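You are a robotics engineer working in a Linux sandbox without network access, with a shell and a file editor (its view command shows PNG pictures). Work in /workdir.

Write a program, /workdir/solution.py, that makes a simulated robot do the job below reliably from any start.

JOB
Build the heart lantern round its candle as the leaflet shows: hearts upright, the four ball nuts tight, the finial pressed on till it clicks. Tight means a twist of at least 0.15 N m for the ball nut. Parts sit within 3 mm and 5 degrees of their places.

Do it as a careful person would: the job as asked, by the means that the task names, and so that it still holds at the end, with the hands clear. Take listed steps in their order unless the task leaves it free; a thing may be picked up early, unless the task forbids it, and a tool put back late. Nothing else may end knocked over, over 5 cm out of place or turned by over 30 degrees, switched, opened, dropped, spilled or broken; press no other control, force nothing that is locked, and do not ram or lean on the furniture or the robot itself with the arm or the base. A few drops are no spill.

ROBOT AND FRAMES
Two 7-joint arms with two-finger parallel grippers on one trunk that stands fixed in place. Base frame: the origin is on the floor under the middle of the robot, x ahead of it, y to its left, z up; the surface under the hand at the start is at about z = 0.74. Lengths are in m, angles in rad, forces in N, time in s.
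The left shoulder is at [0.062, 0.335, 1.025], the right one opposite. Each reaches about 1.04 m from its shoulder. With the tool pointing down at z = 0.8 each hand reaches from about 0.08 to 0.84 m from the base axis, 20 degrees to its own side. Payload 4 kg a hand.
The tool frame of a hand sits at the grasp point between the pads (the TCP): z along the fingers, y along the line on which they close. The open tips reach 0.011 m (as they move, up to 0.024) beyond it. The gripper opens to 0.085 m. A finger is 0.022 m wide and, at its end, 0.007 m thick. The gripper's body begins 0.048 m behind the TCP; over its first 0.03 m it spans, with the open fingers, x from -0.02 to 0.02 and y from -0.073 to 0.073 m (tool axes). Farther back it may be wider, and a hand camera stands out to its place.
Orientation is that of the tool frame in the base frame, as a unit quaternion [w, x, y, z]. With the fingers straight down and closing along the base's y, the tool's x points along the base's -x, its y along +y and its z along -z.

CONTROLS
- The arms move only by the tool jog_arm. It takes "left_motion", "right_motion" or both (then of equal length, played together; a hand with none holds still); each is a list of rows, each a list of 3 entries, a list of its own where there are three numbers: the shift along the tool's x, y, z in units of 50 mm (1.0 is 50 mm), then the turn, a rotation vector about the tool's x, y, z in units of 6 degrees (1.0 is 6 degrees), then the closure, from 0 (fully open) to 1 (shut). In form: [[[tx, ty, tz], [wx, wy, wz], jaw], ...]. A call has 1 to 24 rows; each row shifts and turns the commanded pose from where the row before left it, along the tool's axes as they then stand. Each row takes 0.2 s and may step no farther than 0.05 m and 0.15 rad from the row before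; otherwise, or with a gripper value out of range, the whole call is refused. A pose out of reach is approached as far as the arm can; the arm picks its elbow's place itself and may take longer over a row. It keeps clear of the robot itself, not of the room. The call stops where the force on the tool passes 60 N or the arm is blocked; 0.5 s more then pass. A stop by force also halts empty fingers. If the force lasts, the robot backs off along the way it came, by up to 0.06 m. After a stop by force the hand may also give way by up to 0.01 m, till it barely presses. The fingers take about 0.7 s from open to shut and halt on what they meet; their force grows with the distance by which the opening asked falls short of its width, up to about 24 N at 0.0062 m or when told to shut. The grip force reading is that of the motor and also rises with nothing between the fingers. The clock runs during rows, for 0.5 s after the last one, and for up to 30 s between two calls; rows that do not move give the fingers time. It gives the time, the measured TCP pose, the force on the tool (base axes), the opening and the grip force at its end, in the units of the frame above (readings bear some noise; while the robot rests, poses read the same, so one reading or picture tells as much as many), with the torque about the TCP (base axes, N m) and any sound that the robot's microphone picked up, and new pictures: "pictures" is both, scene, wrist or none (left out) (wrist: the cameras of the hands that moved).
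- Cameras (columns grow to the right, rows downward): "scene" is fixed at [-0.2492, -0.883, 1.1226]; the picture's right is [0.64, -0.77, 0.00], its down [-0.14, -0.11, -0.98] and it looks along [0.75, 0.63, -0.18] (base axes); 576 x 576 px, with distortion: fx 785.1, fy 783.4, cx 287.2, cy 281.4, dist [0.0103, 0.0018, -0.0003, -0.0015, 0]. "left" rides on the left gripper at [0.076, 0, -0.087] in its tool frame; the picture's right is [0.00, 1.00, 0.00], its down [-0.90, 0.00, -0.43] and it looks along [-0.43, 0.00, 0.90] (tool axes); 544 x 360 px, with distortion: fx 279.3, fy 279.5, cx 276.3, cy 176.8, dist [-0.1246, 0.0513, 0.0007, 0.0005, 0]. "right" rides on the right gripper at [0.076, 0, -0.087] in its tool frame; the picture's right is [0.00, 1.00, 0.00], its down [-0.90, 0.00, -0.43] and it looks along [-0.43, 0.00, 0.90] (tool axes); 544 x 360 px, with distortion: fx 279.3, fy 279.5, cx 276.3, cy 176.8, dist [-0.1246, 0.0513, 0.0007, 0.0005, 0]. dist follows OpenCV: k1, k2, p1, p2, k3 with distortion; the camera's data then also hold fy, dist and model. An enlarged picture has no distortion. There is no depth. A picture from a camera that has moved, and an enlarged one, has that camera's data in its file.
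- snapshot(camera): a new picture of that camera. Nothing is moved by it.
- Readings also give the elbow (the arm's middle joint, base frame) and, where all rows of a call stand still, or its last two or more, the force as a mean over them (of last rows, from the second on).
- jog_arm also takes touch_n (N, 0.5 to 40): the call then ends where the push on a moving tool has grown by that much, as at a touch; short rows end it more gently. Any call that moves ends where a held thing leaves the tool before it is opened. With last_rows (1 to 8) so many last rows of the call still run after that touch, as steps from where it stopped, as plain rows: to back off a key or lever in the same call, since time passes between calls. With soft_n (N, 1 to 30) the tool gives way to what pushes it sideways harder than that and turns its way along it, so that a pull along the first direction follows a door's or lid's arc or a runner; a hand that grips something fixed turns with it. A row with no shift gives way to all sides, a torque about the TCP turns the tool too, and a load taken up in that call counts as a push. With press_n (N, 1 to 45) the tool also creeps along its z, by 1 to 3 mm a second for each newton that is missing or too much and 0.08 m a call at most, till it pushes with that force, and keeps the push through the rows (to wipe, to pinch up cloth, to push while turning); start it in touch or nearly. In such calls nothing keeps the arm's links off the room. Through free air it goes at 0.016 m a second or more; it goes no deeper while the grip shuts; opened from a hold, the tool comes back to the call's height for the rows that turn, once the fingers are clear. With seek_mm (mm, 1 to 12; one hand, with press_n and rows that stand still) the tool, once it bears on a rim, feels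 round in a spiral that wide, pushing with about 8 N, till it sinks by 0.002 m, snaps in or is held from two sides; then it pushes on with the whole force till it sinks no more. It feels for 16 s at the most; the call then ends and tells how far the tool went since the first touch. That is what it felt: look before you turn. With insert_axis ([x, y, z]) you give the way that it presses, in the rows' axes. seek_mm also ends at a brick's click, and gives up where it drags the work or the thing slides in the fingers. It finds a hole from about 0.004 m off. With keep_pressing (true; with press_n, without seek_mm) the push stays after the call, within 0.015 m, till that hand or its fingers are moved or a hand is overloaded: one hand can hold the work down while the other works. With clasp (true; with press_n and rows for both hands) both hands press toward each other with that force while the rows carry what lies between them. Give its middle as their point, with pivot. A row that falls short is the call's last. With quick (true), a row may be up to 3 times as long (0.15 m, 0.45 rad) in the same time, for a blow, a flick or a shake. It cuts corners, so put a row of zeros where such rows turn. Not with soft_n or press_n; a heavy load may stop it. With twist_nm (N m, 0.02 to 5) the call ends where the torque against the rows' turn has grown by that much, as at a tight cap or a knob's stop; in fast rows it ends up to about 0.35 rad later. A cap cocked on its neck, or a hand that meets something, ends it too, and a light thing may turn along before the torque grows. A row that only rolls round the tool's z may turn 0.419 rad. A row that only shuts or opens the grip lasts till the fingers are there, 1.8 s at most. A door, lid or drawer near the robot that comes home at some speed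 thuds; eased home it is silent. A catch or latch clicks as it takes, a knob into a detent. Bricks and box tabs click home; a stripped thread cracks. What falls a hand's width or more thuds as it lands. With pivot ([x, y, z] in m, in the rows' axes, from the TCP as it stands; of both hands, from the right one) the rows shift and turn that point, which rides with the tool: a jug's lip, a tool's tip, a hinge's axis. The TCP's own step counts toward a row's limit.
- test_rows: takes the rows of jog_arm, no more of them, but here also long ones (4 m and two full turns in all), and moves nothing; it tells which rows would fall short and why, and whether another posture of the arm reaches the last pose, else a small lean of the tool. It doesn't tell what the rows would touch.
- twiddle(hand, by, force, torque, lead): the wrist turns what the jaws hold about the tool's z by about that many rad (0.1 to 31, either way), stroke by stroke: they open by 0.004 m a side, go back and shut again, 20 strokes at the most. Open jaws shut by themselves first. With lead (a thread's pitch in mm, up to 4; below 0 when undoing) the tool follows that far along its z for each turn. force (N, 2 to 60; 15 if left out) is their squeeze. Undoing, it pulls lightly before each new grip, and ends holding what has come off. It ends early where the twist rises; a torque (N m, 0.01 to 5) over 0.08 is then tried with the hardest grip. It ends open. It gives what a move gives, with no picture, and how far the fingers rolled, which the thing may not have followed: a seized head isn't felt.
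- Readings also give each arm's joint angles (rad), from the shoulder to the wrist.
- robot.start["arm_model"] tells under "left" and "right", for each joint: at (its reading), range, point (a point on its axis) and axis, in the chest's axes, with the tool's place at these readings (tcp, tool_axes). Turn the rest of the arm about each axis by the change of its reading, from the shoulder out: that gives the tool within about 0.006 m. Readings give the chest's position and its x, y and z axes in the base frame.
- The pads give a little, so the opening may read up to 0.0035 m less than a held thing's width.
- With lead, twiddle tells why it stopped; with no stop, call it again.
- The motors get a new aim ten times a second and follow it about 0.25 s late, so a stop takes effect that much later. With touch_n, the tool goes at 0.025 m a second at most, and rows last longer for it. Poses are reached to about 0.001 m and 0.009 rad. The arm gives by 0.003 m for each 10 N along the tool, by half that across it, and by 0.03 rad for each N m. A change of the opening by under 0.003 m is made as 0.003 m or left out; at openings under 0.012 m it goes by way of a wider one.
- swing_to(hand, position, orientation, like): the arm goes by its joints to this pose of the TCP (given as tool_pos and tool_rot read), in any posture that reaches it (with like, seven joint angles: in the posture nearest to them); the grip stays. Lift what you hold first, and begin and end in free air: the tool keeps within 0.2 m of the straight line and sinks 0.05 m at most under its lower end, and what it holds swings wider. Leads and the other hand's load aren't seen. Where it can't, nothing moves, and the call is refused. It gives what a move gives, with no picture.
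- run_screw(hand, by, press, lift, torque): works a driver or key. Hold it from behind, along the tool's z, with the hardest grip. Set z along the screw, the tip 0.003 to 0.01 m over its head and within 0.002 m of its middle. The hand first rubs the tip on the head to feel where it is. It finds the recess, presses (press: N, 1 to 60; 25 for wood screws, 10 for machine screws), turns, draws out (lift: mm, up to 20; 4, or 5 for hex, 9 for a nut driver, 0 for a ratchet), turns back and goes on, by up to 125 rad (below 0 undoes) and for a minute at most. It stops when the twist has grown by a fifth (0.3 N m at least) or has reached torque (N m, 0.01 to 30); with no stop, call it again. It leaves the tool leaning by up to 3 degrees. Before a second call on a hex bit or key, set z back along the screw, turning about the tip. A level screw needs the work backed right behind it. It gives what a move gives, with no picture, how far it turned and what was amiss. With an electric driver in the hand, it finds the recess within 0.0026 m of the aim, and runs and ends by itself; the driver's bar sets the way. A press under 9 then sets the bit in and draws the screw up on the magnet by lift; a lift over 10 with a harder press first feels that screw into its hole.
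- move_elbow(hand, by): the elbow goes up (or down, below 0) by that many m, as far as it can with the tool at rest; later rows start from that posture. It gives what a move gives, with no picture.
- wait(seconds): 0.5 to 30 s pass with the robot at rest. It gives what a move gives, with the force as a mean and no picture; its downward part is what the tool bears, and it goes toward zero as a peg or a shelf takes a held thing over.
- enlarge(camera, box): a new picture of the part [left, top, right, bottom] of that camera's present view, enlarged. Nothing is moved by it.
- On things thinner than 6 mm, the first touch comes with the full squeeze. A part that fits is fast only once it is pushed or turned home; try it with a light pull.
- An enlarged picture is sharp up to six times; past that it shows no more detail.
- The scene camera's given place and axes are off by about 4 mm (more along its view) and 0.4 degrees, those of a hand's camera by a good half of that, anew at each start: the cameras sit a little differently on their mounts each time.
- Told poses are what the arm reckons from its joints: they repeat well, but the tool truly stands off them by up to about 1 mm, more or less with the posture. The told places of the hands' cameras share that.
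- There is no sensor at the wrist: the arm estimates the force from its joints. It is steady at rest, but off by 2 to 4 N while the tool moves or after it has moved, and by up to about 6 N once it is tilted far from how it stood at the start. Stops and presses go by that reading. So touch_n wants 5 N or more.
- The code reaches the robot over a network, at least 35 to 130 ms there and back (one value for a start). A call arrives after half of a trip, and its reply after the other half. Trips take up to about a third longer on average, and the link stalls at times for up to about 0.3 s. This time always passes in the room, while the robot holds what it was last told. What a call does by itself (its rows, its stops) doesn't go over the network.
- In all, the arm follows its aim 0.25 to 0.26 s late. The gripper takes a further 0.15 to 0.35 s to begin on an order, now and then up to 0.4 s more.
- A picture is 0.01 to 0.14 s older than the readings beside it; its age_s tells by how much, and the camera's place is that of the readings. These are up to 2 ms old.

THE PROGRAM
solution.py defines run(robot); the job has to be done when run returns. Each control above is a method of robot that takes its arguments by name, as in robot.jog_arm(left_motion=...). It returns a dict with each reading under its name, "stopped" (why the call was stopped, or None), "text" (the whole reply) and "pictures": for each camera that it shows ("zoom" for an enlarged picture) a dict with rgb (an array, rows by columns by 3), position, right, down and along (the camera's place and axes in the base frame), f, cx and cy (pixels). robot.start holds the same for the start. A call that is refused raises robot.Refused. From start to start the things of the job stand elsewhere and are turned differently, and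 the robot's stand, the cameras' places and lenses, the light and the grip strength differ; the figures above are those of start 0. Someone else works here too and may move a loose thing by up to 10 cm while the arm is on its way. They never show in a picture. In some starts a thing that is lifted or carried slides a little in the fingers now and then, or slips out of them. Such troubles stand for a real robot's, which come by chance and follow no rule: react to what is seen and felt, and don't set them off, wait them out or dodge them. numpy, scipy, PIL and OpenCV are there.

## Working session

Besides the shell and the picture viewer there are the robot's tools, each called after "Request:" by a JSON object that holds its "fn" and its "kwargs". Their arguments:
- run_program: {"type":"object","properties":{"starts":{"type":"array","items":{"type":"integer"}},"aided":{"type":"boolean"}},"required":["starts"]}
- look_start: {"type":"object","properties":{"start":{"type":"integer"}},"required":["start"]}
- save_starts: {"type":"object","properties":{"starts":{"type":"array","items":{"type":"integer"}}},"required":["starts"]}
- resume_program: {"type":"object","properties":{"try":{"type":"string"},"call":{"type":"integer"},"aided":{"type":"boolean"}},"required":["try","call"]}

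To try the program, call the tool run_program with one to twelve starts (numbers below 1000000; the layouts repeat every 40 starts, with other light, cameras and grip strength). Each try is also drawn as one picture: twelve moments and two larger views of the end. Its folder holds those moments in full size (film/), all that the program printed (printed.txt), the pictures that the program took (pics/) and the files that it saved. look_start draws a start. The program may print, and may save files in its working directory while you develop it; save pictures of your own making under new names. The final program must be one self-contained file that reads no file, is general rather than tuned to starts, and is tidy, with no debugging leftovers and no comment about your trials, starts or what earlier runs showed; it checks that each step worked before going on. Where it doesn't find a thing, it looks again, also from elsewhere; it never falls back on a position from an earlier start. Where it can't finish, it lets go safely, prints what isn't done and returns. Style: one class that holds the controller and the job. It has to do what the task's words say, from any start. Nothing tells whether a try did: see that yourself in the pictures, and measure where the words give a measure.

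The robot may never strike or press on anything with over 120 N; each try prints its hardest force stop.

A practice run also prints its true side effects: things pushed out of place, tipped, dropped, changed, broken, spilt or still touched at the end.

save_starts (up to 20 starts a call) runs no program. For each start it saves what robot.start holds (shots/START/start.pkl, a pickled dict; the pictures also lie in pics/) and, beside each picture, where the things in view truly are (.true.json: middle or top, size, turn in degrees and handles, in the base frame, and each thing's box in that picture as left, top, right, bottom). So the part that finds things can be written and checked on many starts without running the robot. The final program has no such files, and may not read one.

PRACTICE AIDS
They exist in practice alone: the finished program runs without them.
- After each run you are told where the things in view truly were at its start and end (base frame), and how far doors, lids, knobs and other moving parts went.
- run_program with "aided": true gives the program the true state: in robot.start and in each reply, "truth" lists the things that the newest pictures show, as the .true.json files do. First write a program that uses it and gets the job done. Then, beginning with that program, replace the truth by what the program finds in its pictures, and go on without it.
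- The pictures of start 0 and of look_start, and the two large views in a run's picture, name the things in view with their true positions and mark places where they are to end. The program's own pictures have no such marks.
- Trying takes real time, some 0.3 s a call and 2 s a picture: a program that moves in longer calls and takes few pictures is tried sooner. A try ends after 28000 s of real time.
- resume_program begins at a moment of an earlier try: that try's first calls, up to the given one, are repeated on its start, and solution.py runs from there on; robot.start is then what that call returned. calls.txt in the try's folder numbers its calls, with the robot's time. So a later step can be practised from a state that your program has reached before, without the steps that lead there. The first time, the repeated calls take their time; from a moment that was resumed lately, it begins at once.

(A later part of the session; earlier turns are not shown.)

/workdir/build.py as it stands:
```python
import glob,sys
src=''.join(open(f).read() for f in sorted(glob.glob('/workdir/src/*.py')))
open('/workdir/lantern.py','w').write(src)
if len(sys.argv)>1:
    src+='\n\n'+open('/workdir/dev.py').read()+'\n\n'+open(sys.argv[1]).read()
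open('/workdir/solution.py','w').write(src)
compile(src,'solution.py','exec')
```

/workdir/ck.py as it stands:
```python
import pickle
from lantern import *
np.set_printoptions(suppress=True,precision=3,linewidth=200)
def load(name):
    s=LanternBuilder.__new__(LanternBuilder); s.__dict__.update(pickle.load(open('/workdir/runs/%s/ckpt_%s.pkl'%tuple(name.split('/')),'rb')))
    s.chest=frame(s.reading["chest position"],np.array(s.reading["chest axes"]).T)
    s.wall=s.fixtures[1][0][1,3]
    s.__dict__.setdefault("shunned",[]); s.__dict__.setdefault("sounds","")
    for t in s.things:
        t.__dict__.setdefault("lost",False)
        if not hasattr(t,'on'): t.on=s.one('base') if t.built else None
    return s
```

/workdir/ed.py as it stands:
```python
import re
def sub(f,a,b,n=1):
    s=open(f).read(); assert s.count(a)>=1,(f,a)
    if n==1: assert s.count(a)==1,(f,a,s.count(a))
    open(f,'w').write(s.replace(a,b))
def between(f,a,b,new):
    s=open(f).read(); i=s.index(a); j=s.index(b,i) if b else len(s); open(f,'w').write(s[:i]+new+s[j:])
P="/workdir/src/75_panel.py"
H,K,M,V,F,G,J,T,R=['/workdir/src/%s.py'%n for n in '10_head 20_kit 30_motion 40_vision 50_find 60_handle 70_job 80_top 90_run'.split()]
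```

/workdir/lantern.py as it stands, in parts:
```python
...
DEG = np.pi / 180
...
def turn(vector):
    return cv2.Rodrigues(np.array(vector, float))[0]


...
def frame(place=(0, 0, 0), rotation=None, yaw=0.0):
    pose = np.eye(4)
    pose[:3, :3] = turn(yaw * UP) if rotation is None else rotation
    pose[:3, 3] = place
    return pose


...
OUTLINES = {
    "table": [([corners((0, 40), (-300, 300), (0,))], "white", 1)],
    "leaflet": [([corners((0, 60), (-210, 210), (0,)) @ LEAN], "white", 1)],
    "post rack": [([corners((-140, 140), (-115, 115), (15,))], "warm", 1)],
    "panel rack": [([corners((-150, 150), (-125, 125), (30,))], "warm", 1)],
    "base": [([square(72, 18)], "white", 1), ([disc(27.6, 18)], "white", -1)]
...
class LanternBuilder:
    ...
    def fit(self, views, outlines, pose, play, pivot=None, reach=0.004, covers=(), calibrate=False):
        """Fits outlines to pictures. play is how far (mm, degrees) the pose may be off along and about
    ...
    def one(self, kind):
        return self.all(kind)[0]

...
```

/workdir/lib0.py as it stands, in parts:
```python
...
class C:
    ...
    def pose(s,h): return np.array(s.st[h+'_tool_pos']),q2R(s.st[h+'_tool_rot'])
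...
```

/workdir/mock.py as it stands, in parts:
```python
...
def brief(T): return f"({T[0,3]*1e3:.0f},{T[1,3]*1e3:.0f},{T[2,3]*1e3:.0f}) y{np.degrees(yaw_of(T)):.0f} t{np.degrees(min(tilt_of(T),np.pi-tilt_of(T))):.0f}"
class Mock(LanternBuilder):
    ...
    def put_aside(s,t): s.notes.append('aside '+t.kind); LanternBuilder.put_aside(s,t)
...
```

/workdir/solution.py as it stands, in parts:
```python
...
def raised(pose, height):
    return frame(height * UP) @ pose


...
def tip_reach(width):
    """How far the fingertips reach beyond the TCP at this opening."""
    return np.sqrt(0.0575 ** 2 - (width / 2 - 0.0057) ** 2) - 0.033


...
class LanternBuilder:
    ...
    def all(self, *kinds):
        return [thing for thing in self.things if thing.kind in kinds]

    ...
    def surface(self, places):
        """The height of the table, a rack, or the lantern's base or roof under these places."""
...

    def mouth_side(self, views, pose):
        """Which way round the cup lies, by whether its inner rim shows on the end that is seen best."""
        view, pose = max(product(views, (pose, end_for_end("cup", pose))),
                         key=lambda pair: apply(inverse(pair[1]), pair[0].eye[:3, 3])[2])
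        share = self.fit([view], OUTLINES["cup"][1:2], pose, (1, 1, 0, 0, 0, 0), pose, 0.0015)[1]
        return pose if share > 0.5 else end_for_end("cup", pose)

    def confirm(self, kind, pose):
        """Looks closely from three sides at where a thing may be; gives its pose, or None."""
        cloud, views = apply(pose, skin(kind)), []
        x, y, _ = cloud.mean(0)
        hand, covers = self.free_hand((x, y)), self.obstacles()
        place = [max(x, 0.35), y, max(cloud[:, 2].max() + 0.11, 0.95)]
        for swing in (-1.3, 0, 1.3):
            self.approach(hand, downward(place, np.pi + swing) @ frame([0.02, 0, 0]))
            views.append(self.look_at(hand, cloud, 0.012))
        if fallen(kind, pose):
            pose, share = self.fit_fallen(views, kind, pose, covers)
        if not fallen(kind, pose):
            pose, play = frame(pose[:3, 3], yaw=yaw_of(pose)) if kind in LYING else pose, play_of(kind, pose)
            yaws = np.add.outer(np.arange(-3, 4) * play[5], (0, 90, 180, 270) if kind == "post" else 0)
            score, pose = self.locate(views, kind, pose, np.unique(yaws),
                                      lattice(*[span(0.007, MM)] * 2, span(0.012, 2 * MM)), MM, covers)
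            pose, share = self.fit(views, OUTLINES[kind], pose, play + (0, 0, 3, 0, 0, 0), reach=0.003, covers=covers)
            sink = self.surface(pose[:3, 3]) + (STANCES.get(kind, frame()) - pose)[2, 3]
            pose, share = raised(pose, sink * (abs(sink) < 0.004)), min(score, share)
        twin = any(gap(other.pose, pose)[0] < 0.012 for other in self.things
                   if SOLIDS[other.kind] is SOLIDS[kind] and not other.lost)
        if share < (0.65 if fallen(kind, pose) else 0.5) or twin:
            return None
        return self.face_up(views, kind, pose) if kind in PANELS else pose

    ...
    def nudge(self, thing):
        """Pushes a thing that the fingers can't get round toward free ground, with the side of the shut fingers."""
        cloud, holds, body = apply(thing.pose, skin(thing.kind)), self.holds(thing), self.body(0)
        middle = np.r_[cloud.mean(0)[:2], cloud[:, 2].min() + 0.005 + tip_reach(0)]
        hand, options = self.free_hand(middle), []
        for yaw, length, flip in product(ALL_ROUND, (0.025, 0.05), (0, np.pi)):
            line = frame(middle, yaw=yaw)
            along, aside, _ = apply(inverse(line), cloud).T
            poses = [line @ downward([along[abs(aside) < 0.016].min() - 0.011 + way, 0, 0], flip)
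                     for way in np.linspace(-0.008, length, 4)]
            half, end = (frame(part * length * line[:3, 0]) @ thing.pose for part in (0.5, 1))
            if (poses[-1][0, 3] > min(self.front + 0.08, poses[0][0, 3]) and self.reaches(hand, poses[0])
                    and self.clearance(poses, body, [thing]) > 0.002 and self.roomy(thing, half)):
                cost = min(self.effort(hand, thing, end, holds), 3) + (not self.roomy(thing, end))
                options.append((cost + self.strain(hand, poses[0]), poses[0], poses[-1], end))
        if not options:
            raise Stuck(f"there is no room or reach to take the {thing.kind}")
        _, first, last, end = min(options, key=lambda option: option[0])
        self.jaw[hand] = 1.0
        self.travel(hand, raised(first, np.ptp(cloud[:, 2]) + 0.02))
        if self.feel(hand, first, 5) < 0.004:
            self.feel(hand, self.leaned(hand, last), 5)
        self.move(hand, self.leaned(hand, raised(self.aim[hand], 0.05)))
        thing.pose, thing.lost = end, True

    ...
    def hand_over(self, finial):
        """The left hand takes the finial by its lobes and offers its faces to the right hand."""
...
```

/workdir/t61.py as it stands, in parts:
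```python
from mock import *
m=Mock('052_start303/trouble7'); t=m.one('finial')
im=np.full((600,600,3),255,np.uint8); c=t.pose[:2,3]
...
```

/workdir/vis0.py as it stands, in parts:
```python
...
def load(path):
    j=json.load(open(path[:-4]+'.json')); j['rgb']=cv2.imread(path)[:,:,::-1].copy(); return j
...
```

View /workdir/v/a.png

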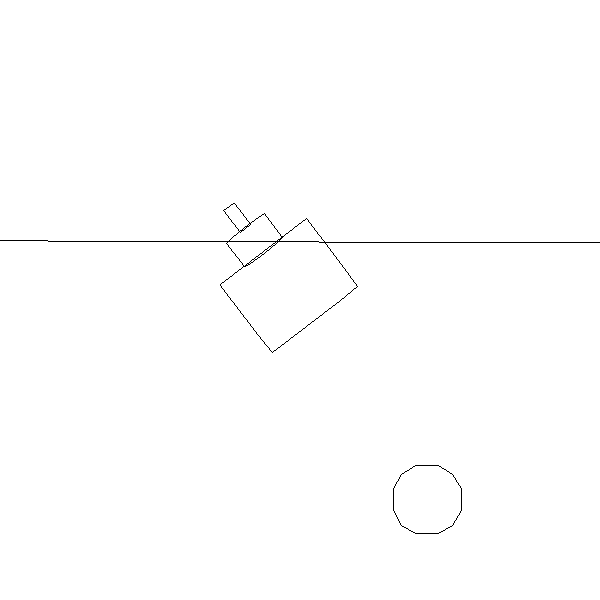

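```bash
cd /workdir && cat > t62.py <<'EOF'
import glob,os
from mock import *
for d in sorted(glob.glob('runs/052_*')+glob.glob('runs/041_*')):
    try: a=ck.load(d[5:]+'/finding_the_parts'); b=ck.load(d[5:]+'/end')
    except Exception as e: print(d,e); continue
    print(d,*[brief(x.one(k).pose) for k in('post rack','panel rack') for x in (a,b)])
EOF
python3 t62.py; ls runs/052_start303/*.jpg | tail -4; grep "TROUBLE\|RECOVERED" runs/052_start303/log.txt | cut -c1-170
```

```text
runs/041_start201 (549,296,740) y-1 t0 (549,294,740) y-1 t0 (550,-328,740) y-3 t0 (553,-329,740) y-3 t0
runs/041_start202 (556,296,740) y-1 t0 (557,295,740) y-1 t0 (549,-327,740) y13 t0 (552,-327,740) y13 t0
runs/041_start204 (545,250,740) y-0 t0 (544,248,740) y-0 t0 (543,-392,740) y-5 t0 (546,-393,740) y-5 t0
runs/041_start205 (622,305,740) y-2 t0 (622,305,740) y-2 t0 (621,-350,740) y1 t0 (623,-350,740) y1 t0
runs/041_start208 (545,251,740) y-0 t0 (545,251,740) y-0 t0 (570,-378,740) y1 t0 (572,-377,740) y1 t0
runs/041_start212 (550,302,740) y3 t0 (550,301,740) y3 t0 (541,-320,740) y8 t0 (541,-320,740) y8 t0
runs/041_start218 (527,396,740) y6 t0 (527,395,740) y6 t0 (550,-277,740) y-7 t0 (553,-277,740) y-7 t0
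runs/041_start219 (578,243,740) y-2 t0 (577,242,740) y-2 t0 (602,-428,740) y11 t0 (604,-428,740) y11 t0
runs/041_start249 (545,201,740) y0 t0 (545,201,740) y0 t0 (564,-420,740) y-1 t0 (567,-421,740) y-1 t0
runs/041_start251 (619,239,740) y5 t0 (620,238,740) y5 t0 (653,-374,740) y7 t0 (656,-375,740) y7 t0
runs/041_start253 (646,251,740) y0 t0 (646,251,740) y0 t0 (640,-384,740) y6 t0 (643,-385,740) y6 t0
runs/041_start257 (595,251,740) y-0 t0 (596,249,740) y-0 t0 (594,-359,740) y4 t0 (597,-359,740) y4 t0
runs/052_start300 (663,304,740) y-1 t0 (662,304,740) y-1 t0 (655,-323,740) y-7 t0 (655,-323,740) y-7 t0
runs/052_start301 (597,207,740) y-2 t0 (598,206,740) y-2 t0 (600,-394,740) y-7 t0 (600,-394,740) y-7 t0
runs/052_start302 (544,301,740) y-0 t0 (544,300,740) y-0 t0 (552,-299,740) y5 t0 (552,-299,740) y5 t0
runs/052_start303 (645,301,740) y-0 t0 (646,300,740) y-0 t0 (638,-339,740) y0 t0 (638,-339,740) y0 t0
runs/052_start304 (594,301,740) y-0 t0 (594,299,740) y-0 t0 (605,-318,740) y6 t0 (605,-318,740) y6 t0
runs/052_start305 (569,276,740) y1 t0 (569,274,740) y1 t0 (539,-403,740) y9 t0 (539,-403,740) y9 t0
runs/052_start306 (511,349,740) y2 t0 (512,348,740) y2 t0 (538,-293,740) y-11 t0 (538,-293,740) y-11 t0
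runs/052_start307 (645,251,740) y-0 t0 (647,251,740) y-0 t0 (647,-357,740) y-3 t0 (647,-357,740) y-3 t0
runs/052_start308 (619,339,740) y5 t0 (620,337,740) y5 t0 (590,-332,740) y2 t0 (590,-332,740) y2 t0
runs/052_start309 (538,393,740) y13 t0 (539,391,740) y13 t0 (552,-211,740) y9 t0 (552,-211,740) y9 t0
runs/052_start310 (630,255,740) y-3 t0 (629,255,740) y-3 t0 (637,-363,740) y7 t0 (637,-363,740) y7 t0
runs/052_start311 (561,414,740) y-4 t0 (561,414,740) y-4 t0 (548,-223,740) y7 t0 (548,-223,740) y7 t0
runs/052_start303/fit078_spot.jpg
runs/052_start303/fit079_sight.jpg
runs/052_start303/fit080_sight.jpg
runs/052_start303/fit081_confirm.jpg
  TROUBLE #88 cup dropped on purpose at (597.7,161.9,890.0) y-0.0 t0.1 | fit_part>insert>carry>settle>travel
  RECOVERED cup #89-107 (597.7,161.9,904.5) y-0.0 t0.1 -> (615.2,201.8,769.5) y0.0 t0.0
  TROUBLE #135 candle dropped on purpose at (586.9,69.8,946.0) y-72.1 t2.3 | fit_part>insert>carry>settle>travel
  RECOVERED candle #136-154 (588.3,69.6,981.0) y-72.1 t2.3 -> (522.2,35.6,777.9) y-93.4 t90.0
  RECOVERED candle #183-201 (601.0,350.0,790.0) y135.0 t0.0 -> (602.6,350.4,790.0) y0.0 t0.0
  TROUBLE #228 post dropped on purpose at (662.7,126.9,890.0) y62.3 t0.1 | fit_part>insert>carry>settle>travel
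  RECOVERED post #229-247 (662.7,127.0,966.5) y62.3 t0.1 -> (659.7,52.2,748.1) y1.5 t89.8
  RECOVERED post #276-296 (601.0,350.0,831.5) y135.0 t0.0 -> (602.3,350.4,831.5) y-135.3 t0.0
  TROUBLE #340 the post slipped from the fingers | settle>travel>travel>follow>check_hold
  RECOVERED post #341-359 (630.2,120.6,966.5) y156.3 t1.7 -> (601.9,88.7,760.6) y-38.1 t80.3
  RECOVERED post #389-408 (601.0,350.0,831.5) y135.0 t0.0 -> (541.7,288.8,763.5) y-42.5 t89.5
  TROUBLE #408 the post fell over again | stretch>attempt>advance>fit_post>fit_part
  RECOVERED post #438-456 (651.0,320.0,831.5) y-165.0 t0.0 -> (651.0,320.9,831.5) y-165.4 t0.0
  TROUBLE #538 finial dropped on purpose at (539.1,26.6,1013.2) y76.6 t8.4 | fit_finial>insert>carry>settle>travel
  RECOVERED finial #539-559 (539.1,26.6,1013.2) y76.6 t8.4 -> (643.6,165.5,747.0) y37.4 t87.7
  TROUBLE #561 there is no room or reach to take the finial | hand_over>stage>shift>take>grasp
  TROUBLE #562 there is no room or reach to take the finial | hand_over>stage>shift>take>grasp
  TROUBLE #563 there is no room or reach to take the finial | hand_over>stage>shift>take>grasp
  TROUBLE #564 there is no room or reach to take the finial | hand_over>stage>shift>take>grasp
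  TROUBLE #565 there is no room or reach to take the finial | hand_over>stage>shift>take>grasp
  TROUBLE #566 there is no room or reach to take the finial | hand_over>stage>shift>take>grasp
```

View /workdir/runs/052_start303/fit081_confirm.jpg

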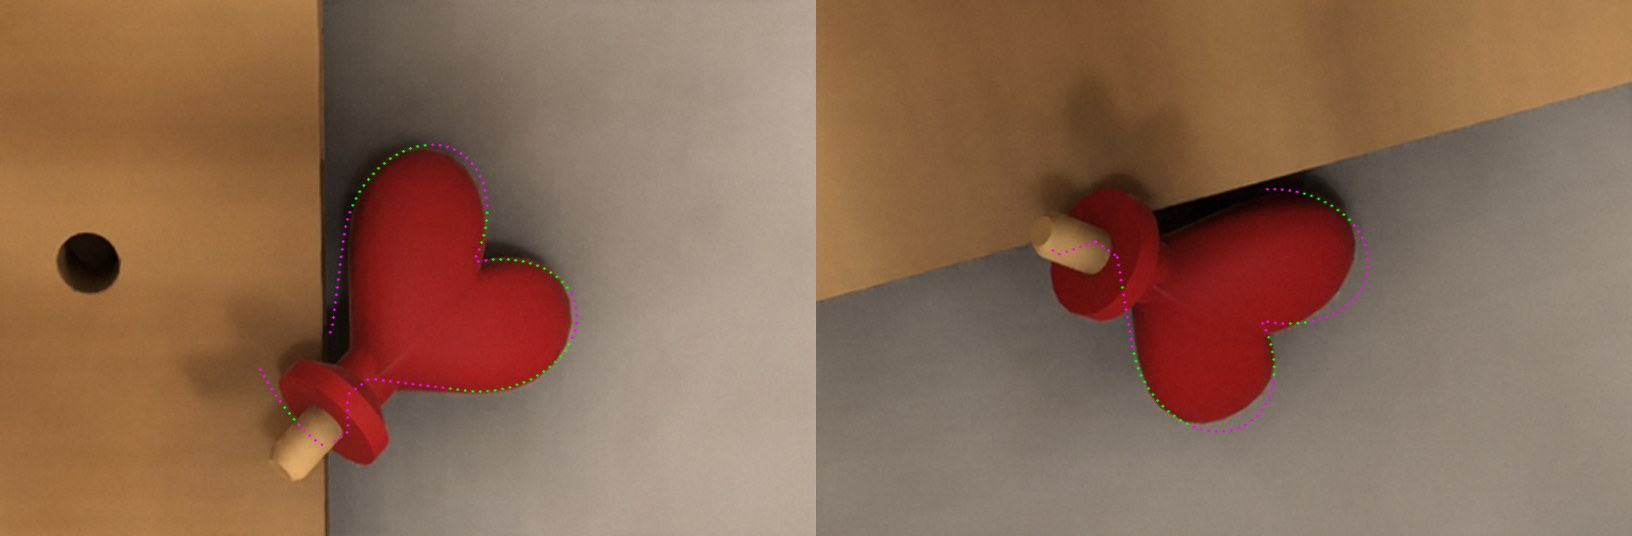

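```bash
cd /workdir && cat > t63.py <<'EOF'
from mock import *
import time
def fits(run):
    out=[]; f=open(f'runs/{run}/fits.pkl','rb')
    try:
        while 1: out.append(pickle.load(f))
    except EOFError: return {d['n']:d for d in out}
def views(run,n):
    d=fits(run)[n]; im=cv2.imread(f'runs/{run}/fit{n:03d}_confirm.jpg'); vs=[]
    for k,b in enumerate(d['views'][-2:]):
        h=im[:,816*k:816*k+816].copy(); B,G,R=np.int32(h).transpose(2,0,1)
        mask=cv2.dilate(np.uint8((G>R+25)|(B>G+45)),np.ones((4,4),np.uint8)); h=cv2.inpaint(h,mask,2,cv2.INPAINT_TELEA)
        h=cv2.copyMakeBorder(h,0,4,0,0,cv2.BORDER_REPLICATE)
        vs.append(SimpleNamespace(**b,layers={},rgb=np.float32(cv2.resize(h,(544,360),interpolation=cv2.INTER_AREA)[:,:,::-1])))
    return d,vs
for run,n in (('052_start303',81),('052_start306',56),('052_start306',57),('052_start306',54)):
    m=ck.load(run+'/end'); d,vs=views(run,n); pose=d['out'][0]; print(run,brief(pose),d['out'][1]); t0=time.time()
    for slope in (0,-20,20,40):
      for yaw in (0,-30,30):
        p,q=m.fit(vs,OUTLINES['finial'],pose@frame(rotation=turn([0,yaw*DEG,0])@turn([slope*DEG,0,0])),(4,4,4,12,12,12),reach=0.006,covers=d['covers'])
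        print('  ',slope,yaw,brief(p),'slope %.0f roll %.0f'%(-np.degrees(np.arcsin(p[2,2])),np.degrees(np.arcsin(p[2,0]))),'%.2f'%q)
    print(time.time()-t0)
EOF
python3 t63.py
```

```text
052_start303 (644,166,749) y37 t88 0.5386819484240688
   0 0 (642,166,746) y39 t83 slope 7 roll 2 0.66
   0 -30 (643,166,747) y38 t78 slope 12 roll 3 0.60
   0 30 (643,166,747) y39 t55 slope 35 roll 1 0.88
   -20 0 (643,166,747) y41 t68 slope -22 roll -7 0.65
   -20 -30 (643,166,749) y38 t89 slope 1 roll 5 0.66
   -20 30 (643,165,746) y46 t85 slope 5 roll 5 0.58
   20 0 (643,166,747) y39 t55 slope 35 roll 0 0.86
   20 -30 (643,166,747) y39 t55 slope 35 roll 0 0.86
   20 30 (643,166,747) y39 t55 slope 35 roll 0 0.87
   40 0 (643,166,747) y39 t55 slope 35 roll 0 0.86
   40 -30 (643,166,749) y35 t43 slope 47 roll -17 0.52
   40 30 (643,166,747) y40 t43 slope 47 roll 6 0.65
1.4712860584259033
052_start306 (456,295,762) y147 t88 0.3760330578512397
   0 0 (456,295,763) y147 t89 slope -1 roll -0 0.67
   0 -30 (456,295,763) y145 t81 slope -9 roll 5 0.61
   0 30 (456,295,763) y147 t75 slope -15 roll -1 0.64
   -20 0 (456,296,765) y147 t68 slope -22 roll -3 0.60
   -20 -30 (456,295,764) y145 t72 slope -18 roll 1 0.62
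   -20 30 (456,296,765) y149 t65 slope -25 roll -9 0.61
   20 0 (456,296,763) y147 t33 slope 57 roll 1 0.77
   20 -30 (456,295,763) y147 t36 slope 54 roll -1 0.60
   20 30 (456,295,763) y148 t83 slope 7 roll -7 0.65
   40 0 (456,295,763) y147 t33 slope 57 roll 1 0.76
   40 -30 (456,295,764) y146 t33 slope 57 roll -3 0.56
   40 30 (456,296,763) y147 t33 slope 57 roll 1 0.76
1.4512832164764404
052_start306 (455,295,762) y147 t88 0.35564853556485354
   0 0 (455,295,763) y147 t80 slope -10 roll 1 0.72
   0 -30 (456,295,763) y146 t80 slope -10 roll 2 0.68
   0 30 (455,295,763) y147 t79 slope -11 roll 1 0.70
   -20 0 (456,295,765) y146 t70 slope -20 roll -1 0.73
   -20 -30 (457,296,766) y143 t71 slope -19 roll 5 0.71
   -20 30 (456,295,765) y148 t67 slope -23 roll 0 0.66
   20 0 (455,295,763) y147 t80 slope 10 roll -3 0.60
   20 -30 (456,295,763) y146 t35 slope 55 roll -2 0.58
   20 30 (455,295,762) y148 t89 slope 1 roll -2 0.75
   40 0 (456,295,763) y147 t33 slope 57 roll 0 0.71
   40 -30 (456,296,763) y146 t33 slope 57 roll -2 0.59
   40 30 (456,295,762) y147 t32 slope 58 roll 8 0.61
1.5026261806488037
052_start306 (581,178,748) y15 t88 0.9453681710213777
   0 0 (581,177,748) y15 t87 slope 3 roll -0 0.90
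   0 -30 (581,177,748) y15 t87 slope 3 roll -0 0.90
   0 30 (581,178,748) y15 t84 slope 6 roll -1 0.84
   -20 0 (581,177,748) y15 t87 slope 3 roll -0 0.90
   -20 -30 (581,177,747) y15 t90 slope -0 roll -1 0.80
   -20 30 (581,177,748) y15 t87 slope 3 roll -0 0.91
   20 0 (581,177,748) y15 t87 slope 3 roll -0 0.91
   20 -30 (581,177,747) y14 t80 slope 10 roll -4 0.91
   20 30 (581,177,747) y17 t67 slope 23 roll -1 0.64
   40 0 (581,177,747) y14 t72 slope 18 roll -9 0.77
   40 -30 (581,178,748) y10 t62 slope 28 roll -16 0.58
   40 30 (581,177,748) y16 t61 slope 29 roll -2 0.65
1.5142555236816406
```

```bash
cd /workdir && python3 - <<'EOF'
from ed import *
sub(F,'''            pose, share = raised(pose, sink * (abs(sink) < 0.004)), min(score, share)
''','''            pose, share = raised(pose, sink * (abs(sink) < 0.004)), min(score, share)
        if kind == "finial" and share < 0.7:
            pose, share = max((pose, share), self.fit_propped(views, pose, covers), key=lambda fit: fit[1])
''')
sub(F,'''    def mouth_side(''','''    def fit_propped(self, views, pose, covers):
        """The pose of a finial whose collar rests on something, and the share of it that was found, if that is most."""
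        starts = [pose @ frame(rotation=turn([slope * DEG, 0, 0])) for slope in (15, 25, 40, 55)]
        pose, share = max((self.fit(views, OUTLINES["finial"], start, (4, 4, 4, 12, 12, 12), None, 0.006, covers)
                           for start in starts), key=lambda fit: fit[1])
        return pose, share * (share > 0.65)

    def mouth_side(''')
EOF
python3 build.py && awk 'length>120' solution.py; cat > t60.py <<'EOF'
import time
from mock import *
for name,kind,P in (('052_start303/trouble7','finial',frame([.643,.166,.747],yaw=39*DEG)@frame(rotation=turn([125*DEG,0,0]))),('052_start306/trouble','finial',frame([.456,.295,.763],yaw=147*DEG)@frame(rotation=turn([147*DEG,0,0]))),('052_start310/trouble5','post',None)):
    m=Mock(name); m.loud=False
    t=[t for t in m.all(kind) if not t.built and not t.on][0]; t.lost=False
    if P is not None: t.pose=P
    print(brief(t.pose)); t0=time.time()
    for _ in range(3):
        try:
            m.picks=[]; m.hand_over(t) if kind=='finial' else m.put_aside(t); print('ok',m.picks,time.time()-t0); break
        except Trouble as e: print(type(e),e,brief(t.pose),time.time()-t0); t.lost=False
EOF
python3 t60.py
```

```text
(643,166,747) y39 t55
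   meet (581,256,851) y90 t36 (581,240,840) y-0 t56
ok ['(631,181,784) y-51 t12 s0.01', '(562,275,777) y-75 t21 s0.04', '(571,240,780) y105 t0 s0.04', '(581,241,841) y0 t56 s0.01', '(581,256,851) y90 t36 s0.07'] 2.9833602905273438
(456,295,763) y147 t33
   meet (520,257,888) y90 t46 (520,240,880) y-0 t46
<class 'lantern.Stuck'> there is no room or reach to take the finial (456,295,763) y147 t33 8.079678058624268
   meet (520,257,888) y90 t46 (520,240,880) y-0 t46
<class 'lantern.Stuck'> there is no room or reach to take the finial (456,295,763) y147 t33 16.11506748199463
   meet (520,257,888) y90 t46 (520,240,880) y-0 t46
<class 'lantern.Stuck'> there is no room or reach to take the finial (456,295,763) y147 t33 24.18857979774475
(622,51,749) y-0 t90
<class 'lantern.Trouble'> the fingers didn't get round the post (616,27,749) y-0 t90 7.085504055023193
   turn post 90 (616,27,749) y-0 t90 | (615,-103,768) y-90 t2 s0.02 > (623,198,777) y-105 t0 s0.03 > (631,229,782) y75 t48 s0.06 > (546,255,847) y-60 t42 s0.01
ok ['(615,-103,768) y-90 t2 s0.02', '(623,198,777) y-105 t0 s0.03', '(631,229,782) y75 t48 s0.06', '(546,255,847) y-60 t42 s0.01'] 8.64120364189148
```

```bash
cd /workdir && python3 - <<'EOF'
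from ed import *
sub(J,"cloud[:, 2].min() + 0.005 + tip_reach(0)]","self.surface(cloud.mean(0)) + 0.005 + tip_reach(0)]")
EOF
python3 build.py && awk 'length>120' solution.py; python3 t60.py & timeout 400 python3 mock2.py finding_the_parts 3 12; wait; python3 -c "
import ast,sys
src=open('solution.py').read(); t=ast.parse(src)
names={n.id for n in ast.walk(t) if isinstance(n,ast.Name) and isinstance(n.ctx,ast.Load)}|{n.attr for n in ast.walk(t) if isinstance(n,ast.Attribute)}
print([n.name for n in ast.walk(t) if isinstance(n,ast.FunctionDef) and n.name not in names])
print([x.id for n in t.body if isinstance(n,ast.Assign) for x in n.targets if x.id not in names]); print(len(src.splitlines()))"
```

```text
3 wall 0.667 ok calls 634 least 0.106 swings 0 [0 0] low z 1.07 [ 0.913  2.254 -0.433  2.001]
(643,166,747) y39 t55
   meet (581,256,851) y90 t36 (581,240,840) y-0 t56
ok ['(631,181,784) y-51 t12 s0.01', '(562,275,777) y-75 t21 s0.04', '(571,240,780) y105 t0 s0.04', '(581,241,841) y0 t56 s0.01', '(581,256,851) y90 t36 s0.07'] 3.059032917022705
(456,295,763) y147 t33
   meet (520,257,888) y90 t46 (520,240,880) y-0 t46
<class 'lantern.Stuck'> there is no room or reach to take the finial (456,295,763) y147 t33 8.34473180770874
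   meet (520,257,888) y90 t46 (520,240,880) y-0 t46
<class 'lantern.Stuck'> there is no room or reach to take the finial (456,295,763) y147 t33 16.830207586288452
   meet (520,257,888) y90 t46 (520,240,880) y-0 t46
<class 'lantern.Stuck'> there is no room or reach to take the finial (456,295,763) y147 t33 25.379745960235596
(622,51,749) y-0 t90
<class 'lantern.Trouble'> the fingers didn't get round the post (616,27,749) y-0 t90 7.1985697746276855
   turn post 90 (616,27,749) y-0 t90 | (615,-103,768) y-90 t2 s0.02 > (623,198,777) y-105 t0 s0.03 > (631,229,782) y75 t48 s0.06 > (546,255,847) y-60 t42 s0.01
ok ['(615,-103,768) y-90 t2 s0.02', '(623,198,777) y-105 t0 s0.03', '(631,229,782) y75 t48 s0.06', '(546,255,847) y-60 t42 s0.01'] 8.917198181152344
12 wall 0.581 ok calls 617 least 0.098 swings 2 [0.002 0.005] low z 1.11 [ 0.929  2.288 -0.495  1.915]
['__init__']
[]
2089
```

```bash
cd /workdir && cp solution.py final_054.py && cp -r src src_054 && tail -5 solution.py
```

```text
        self.attempt(self.withdraw)


def run(robot):
    LanternBuilder(robot).build()
```

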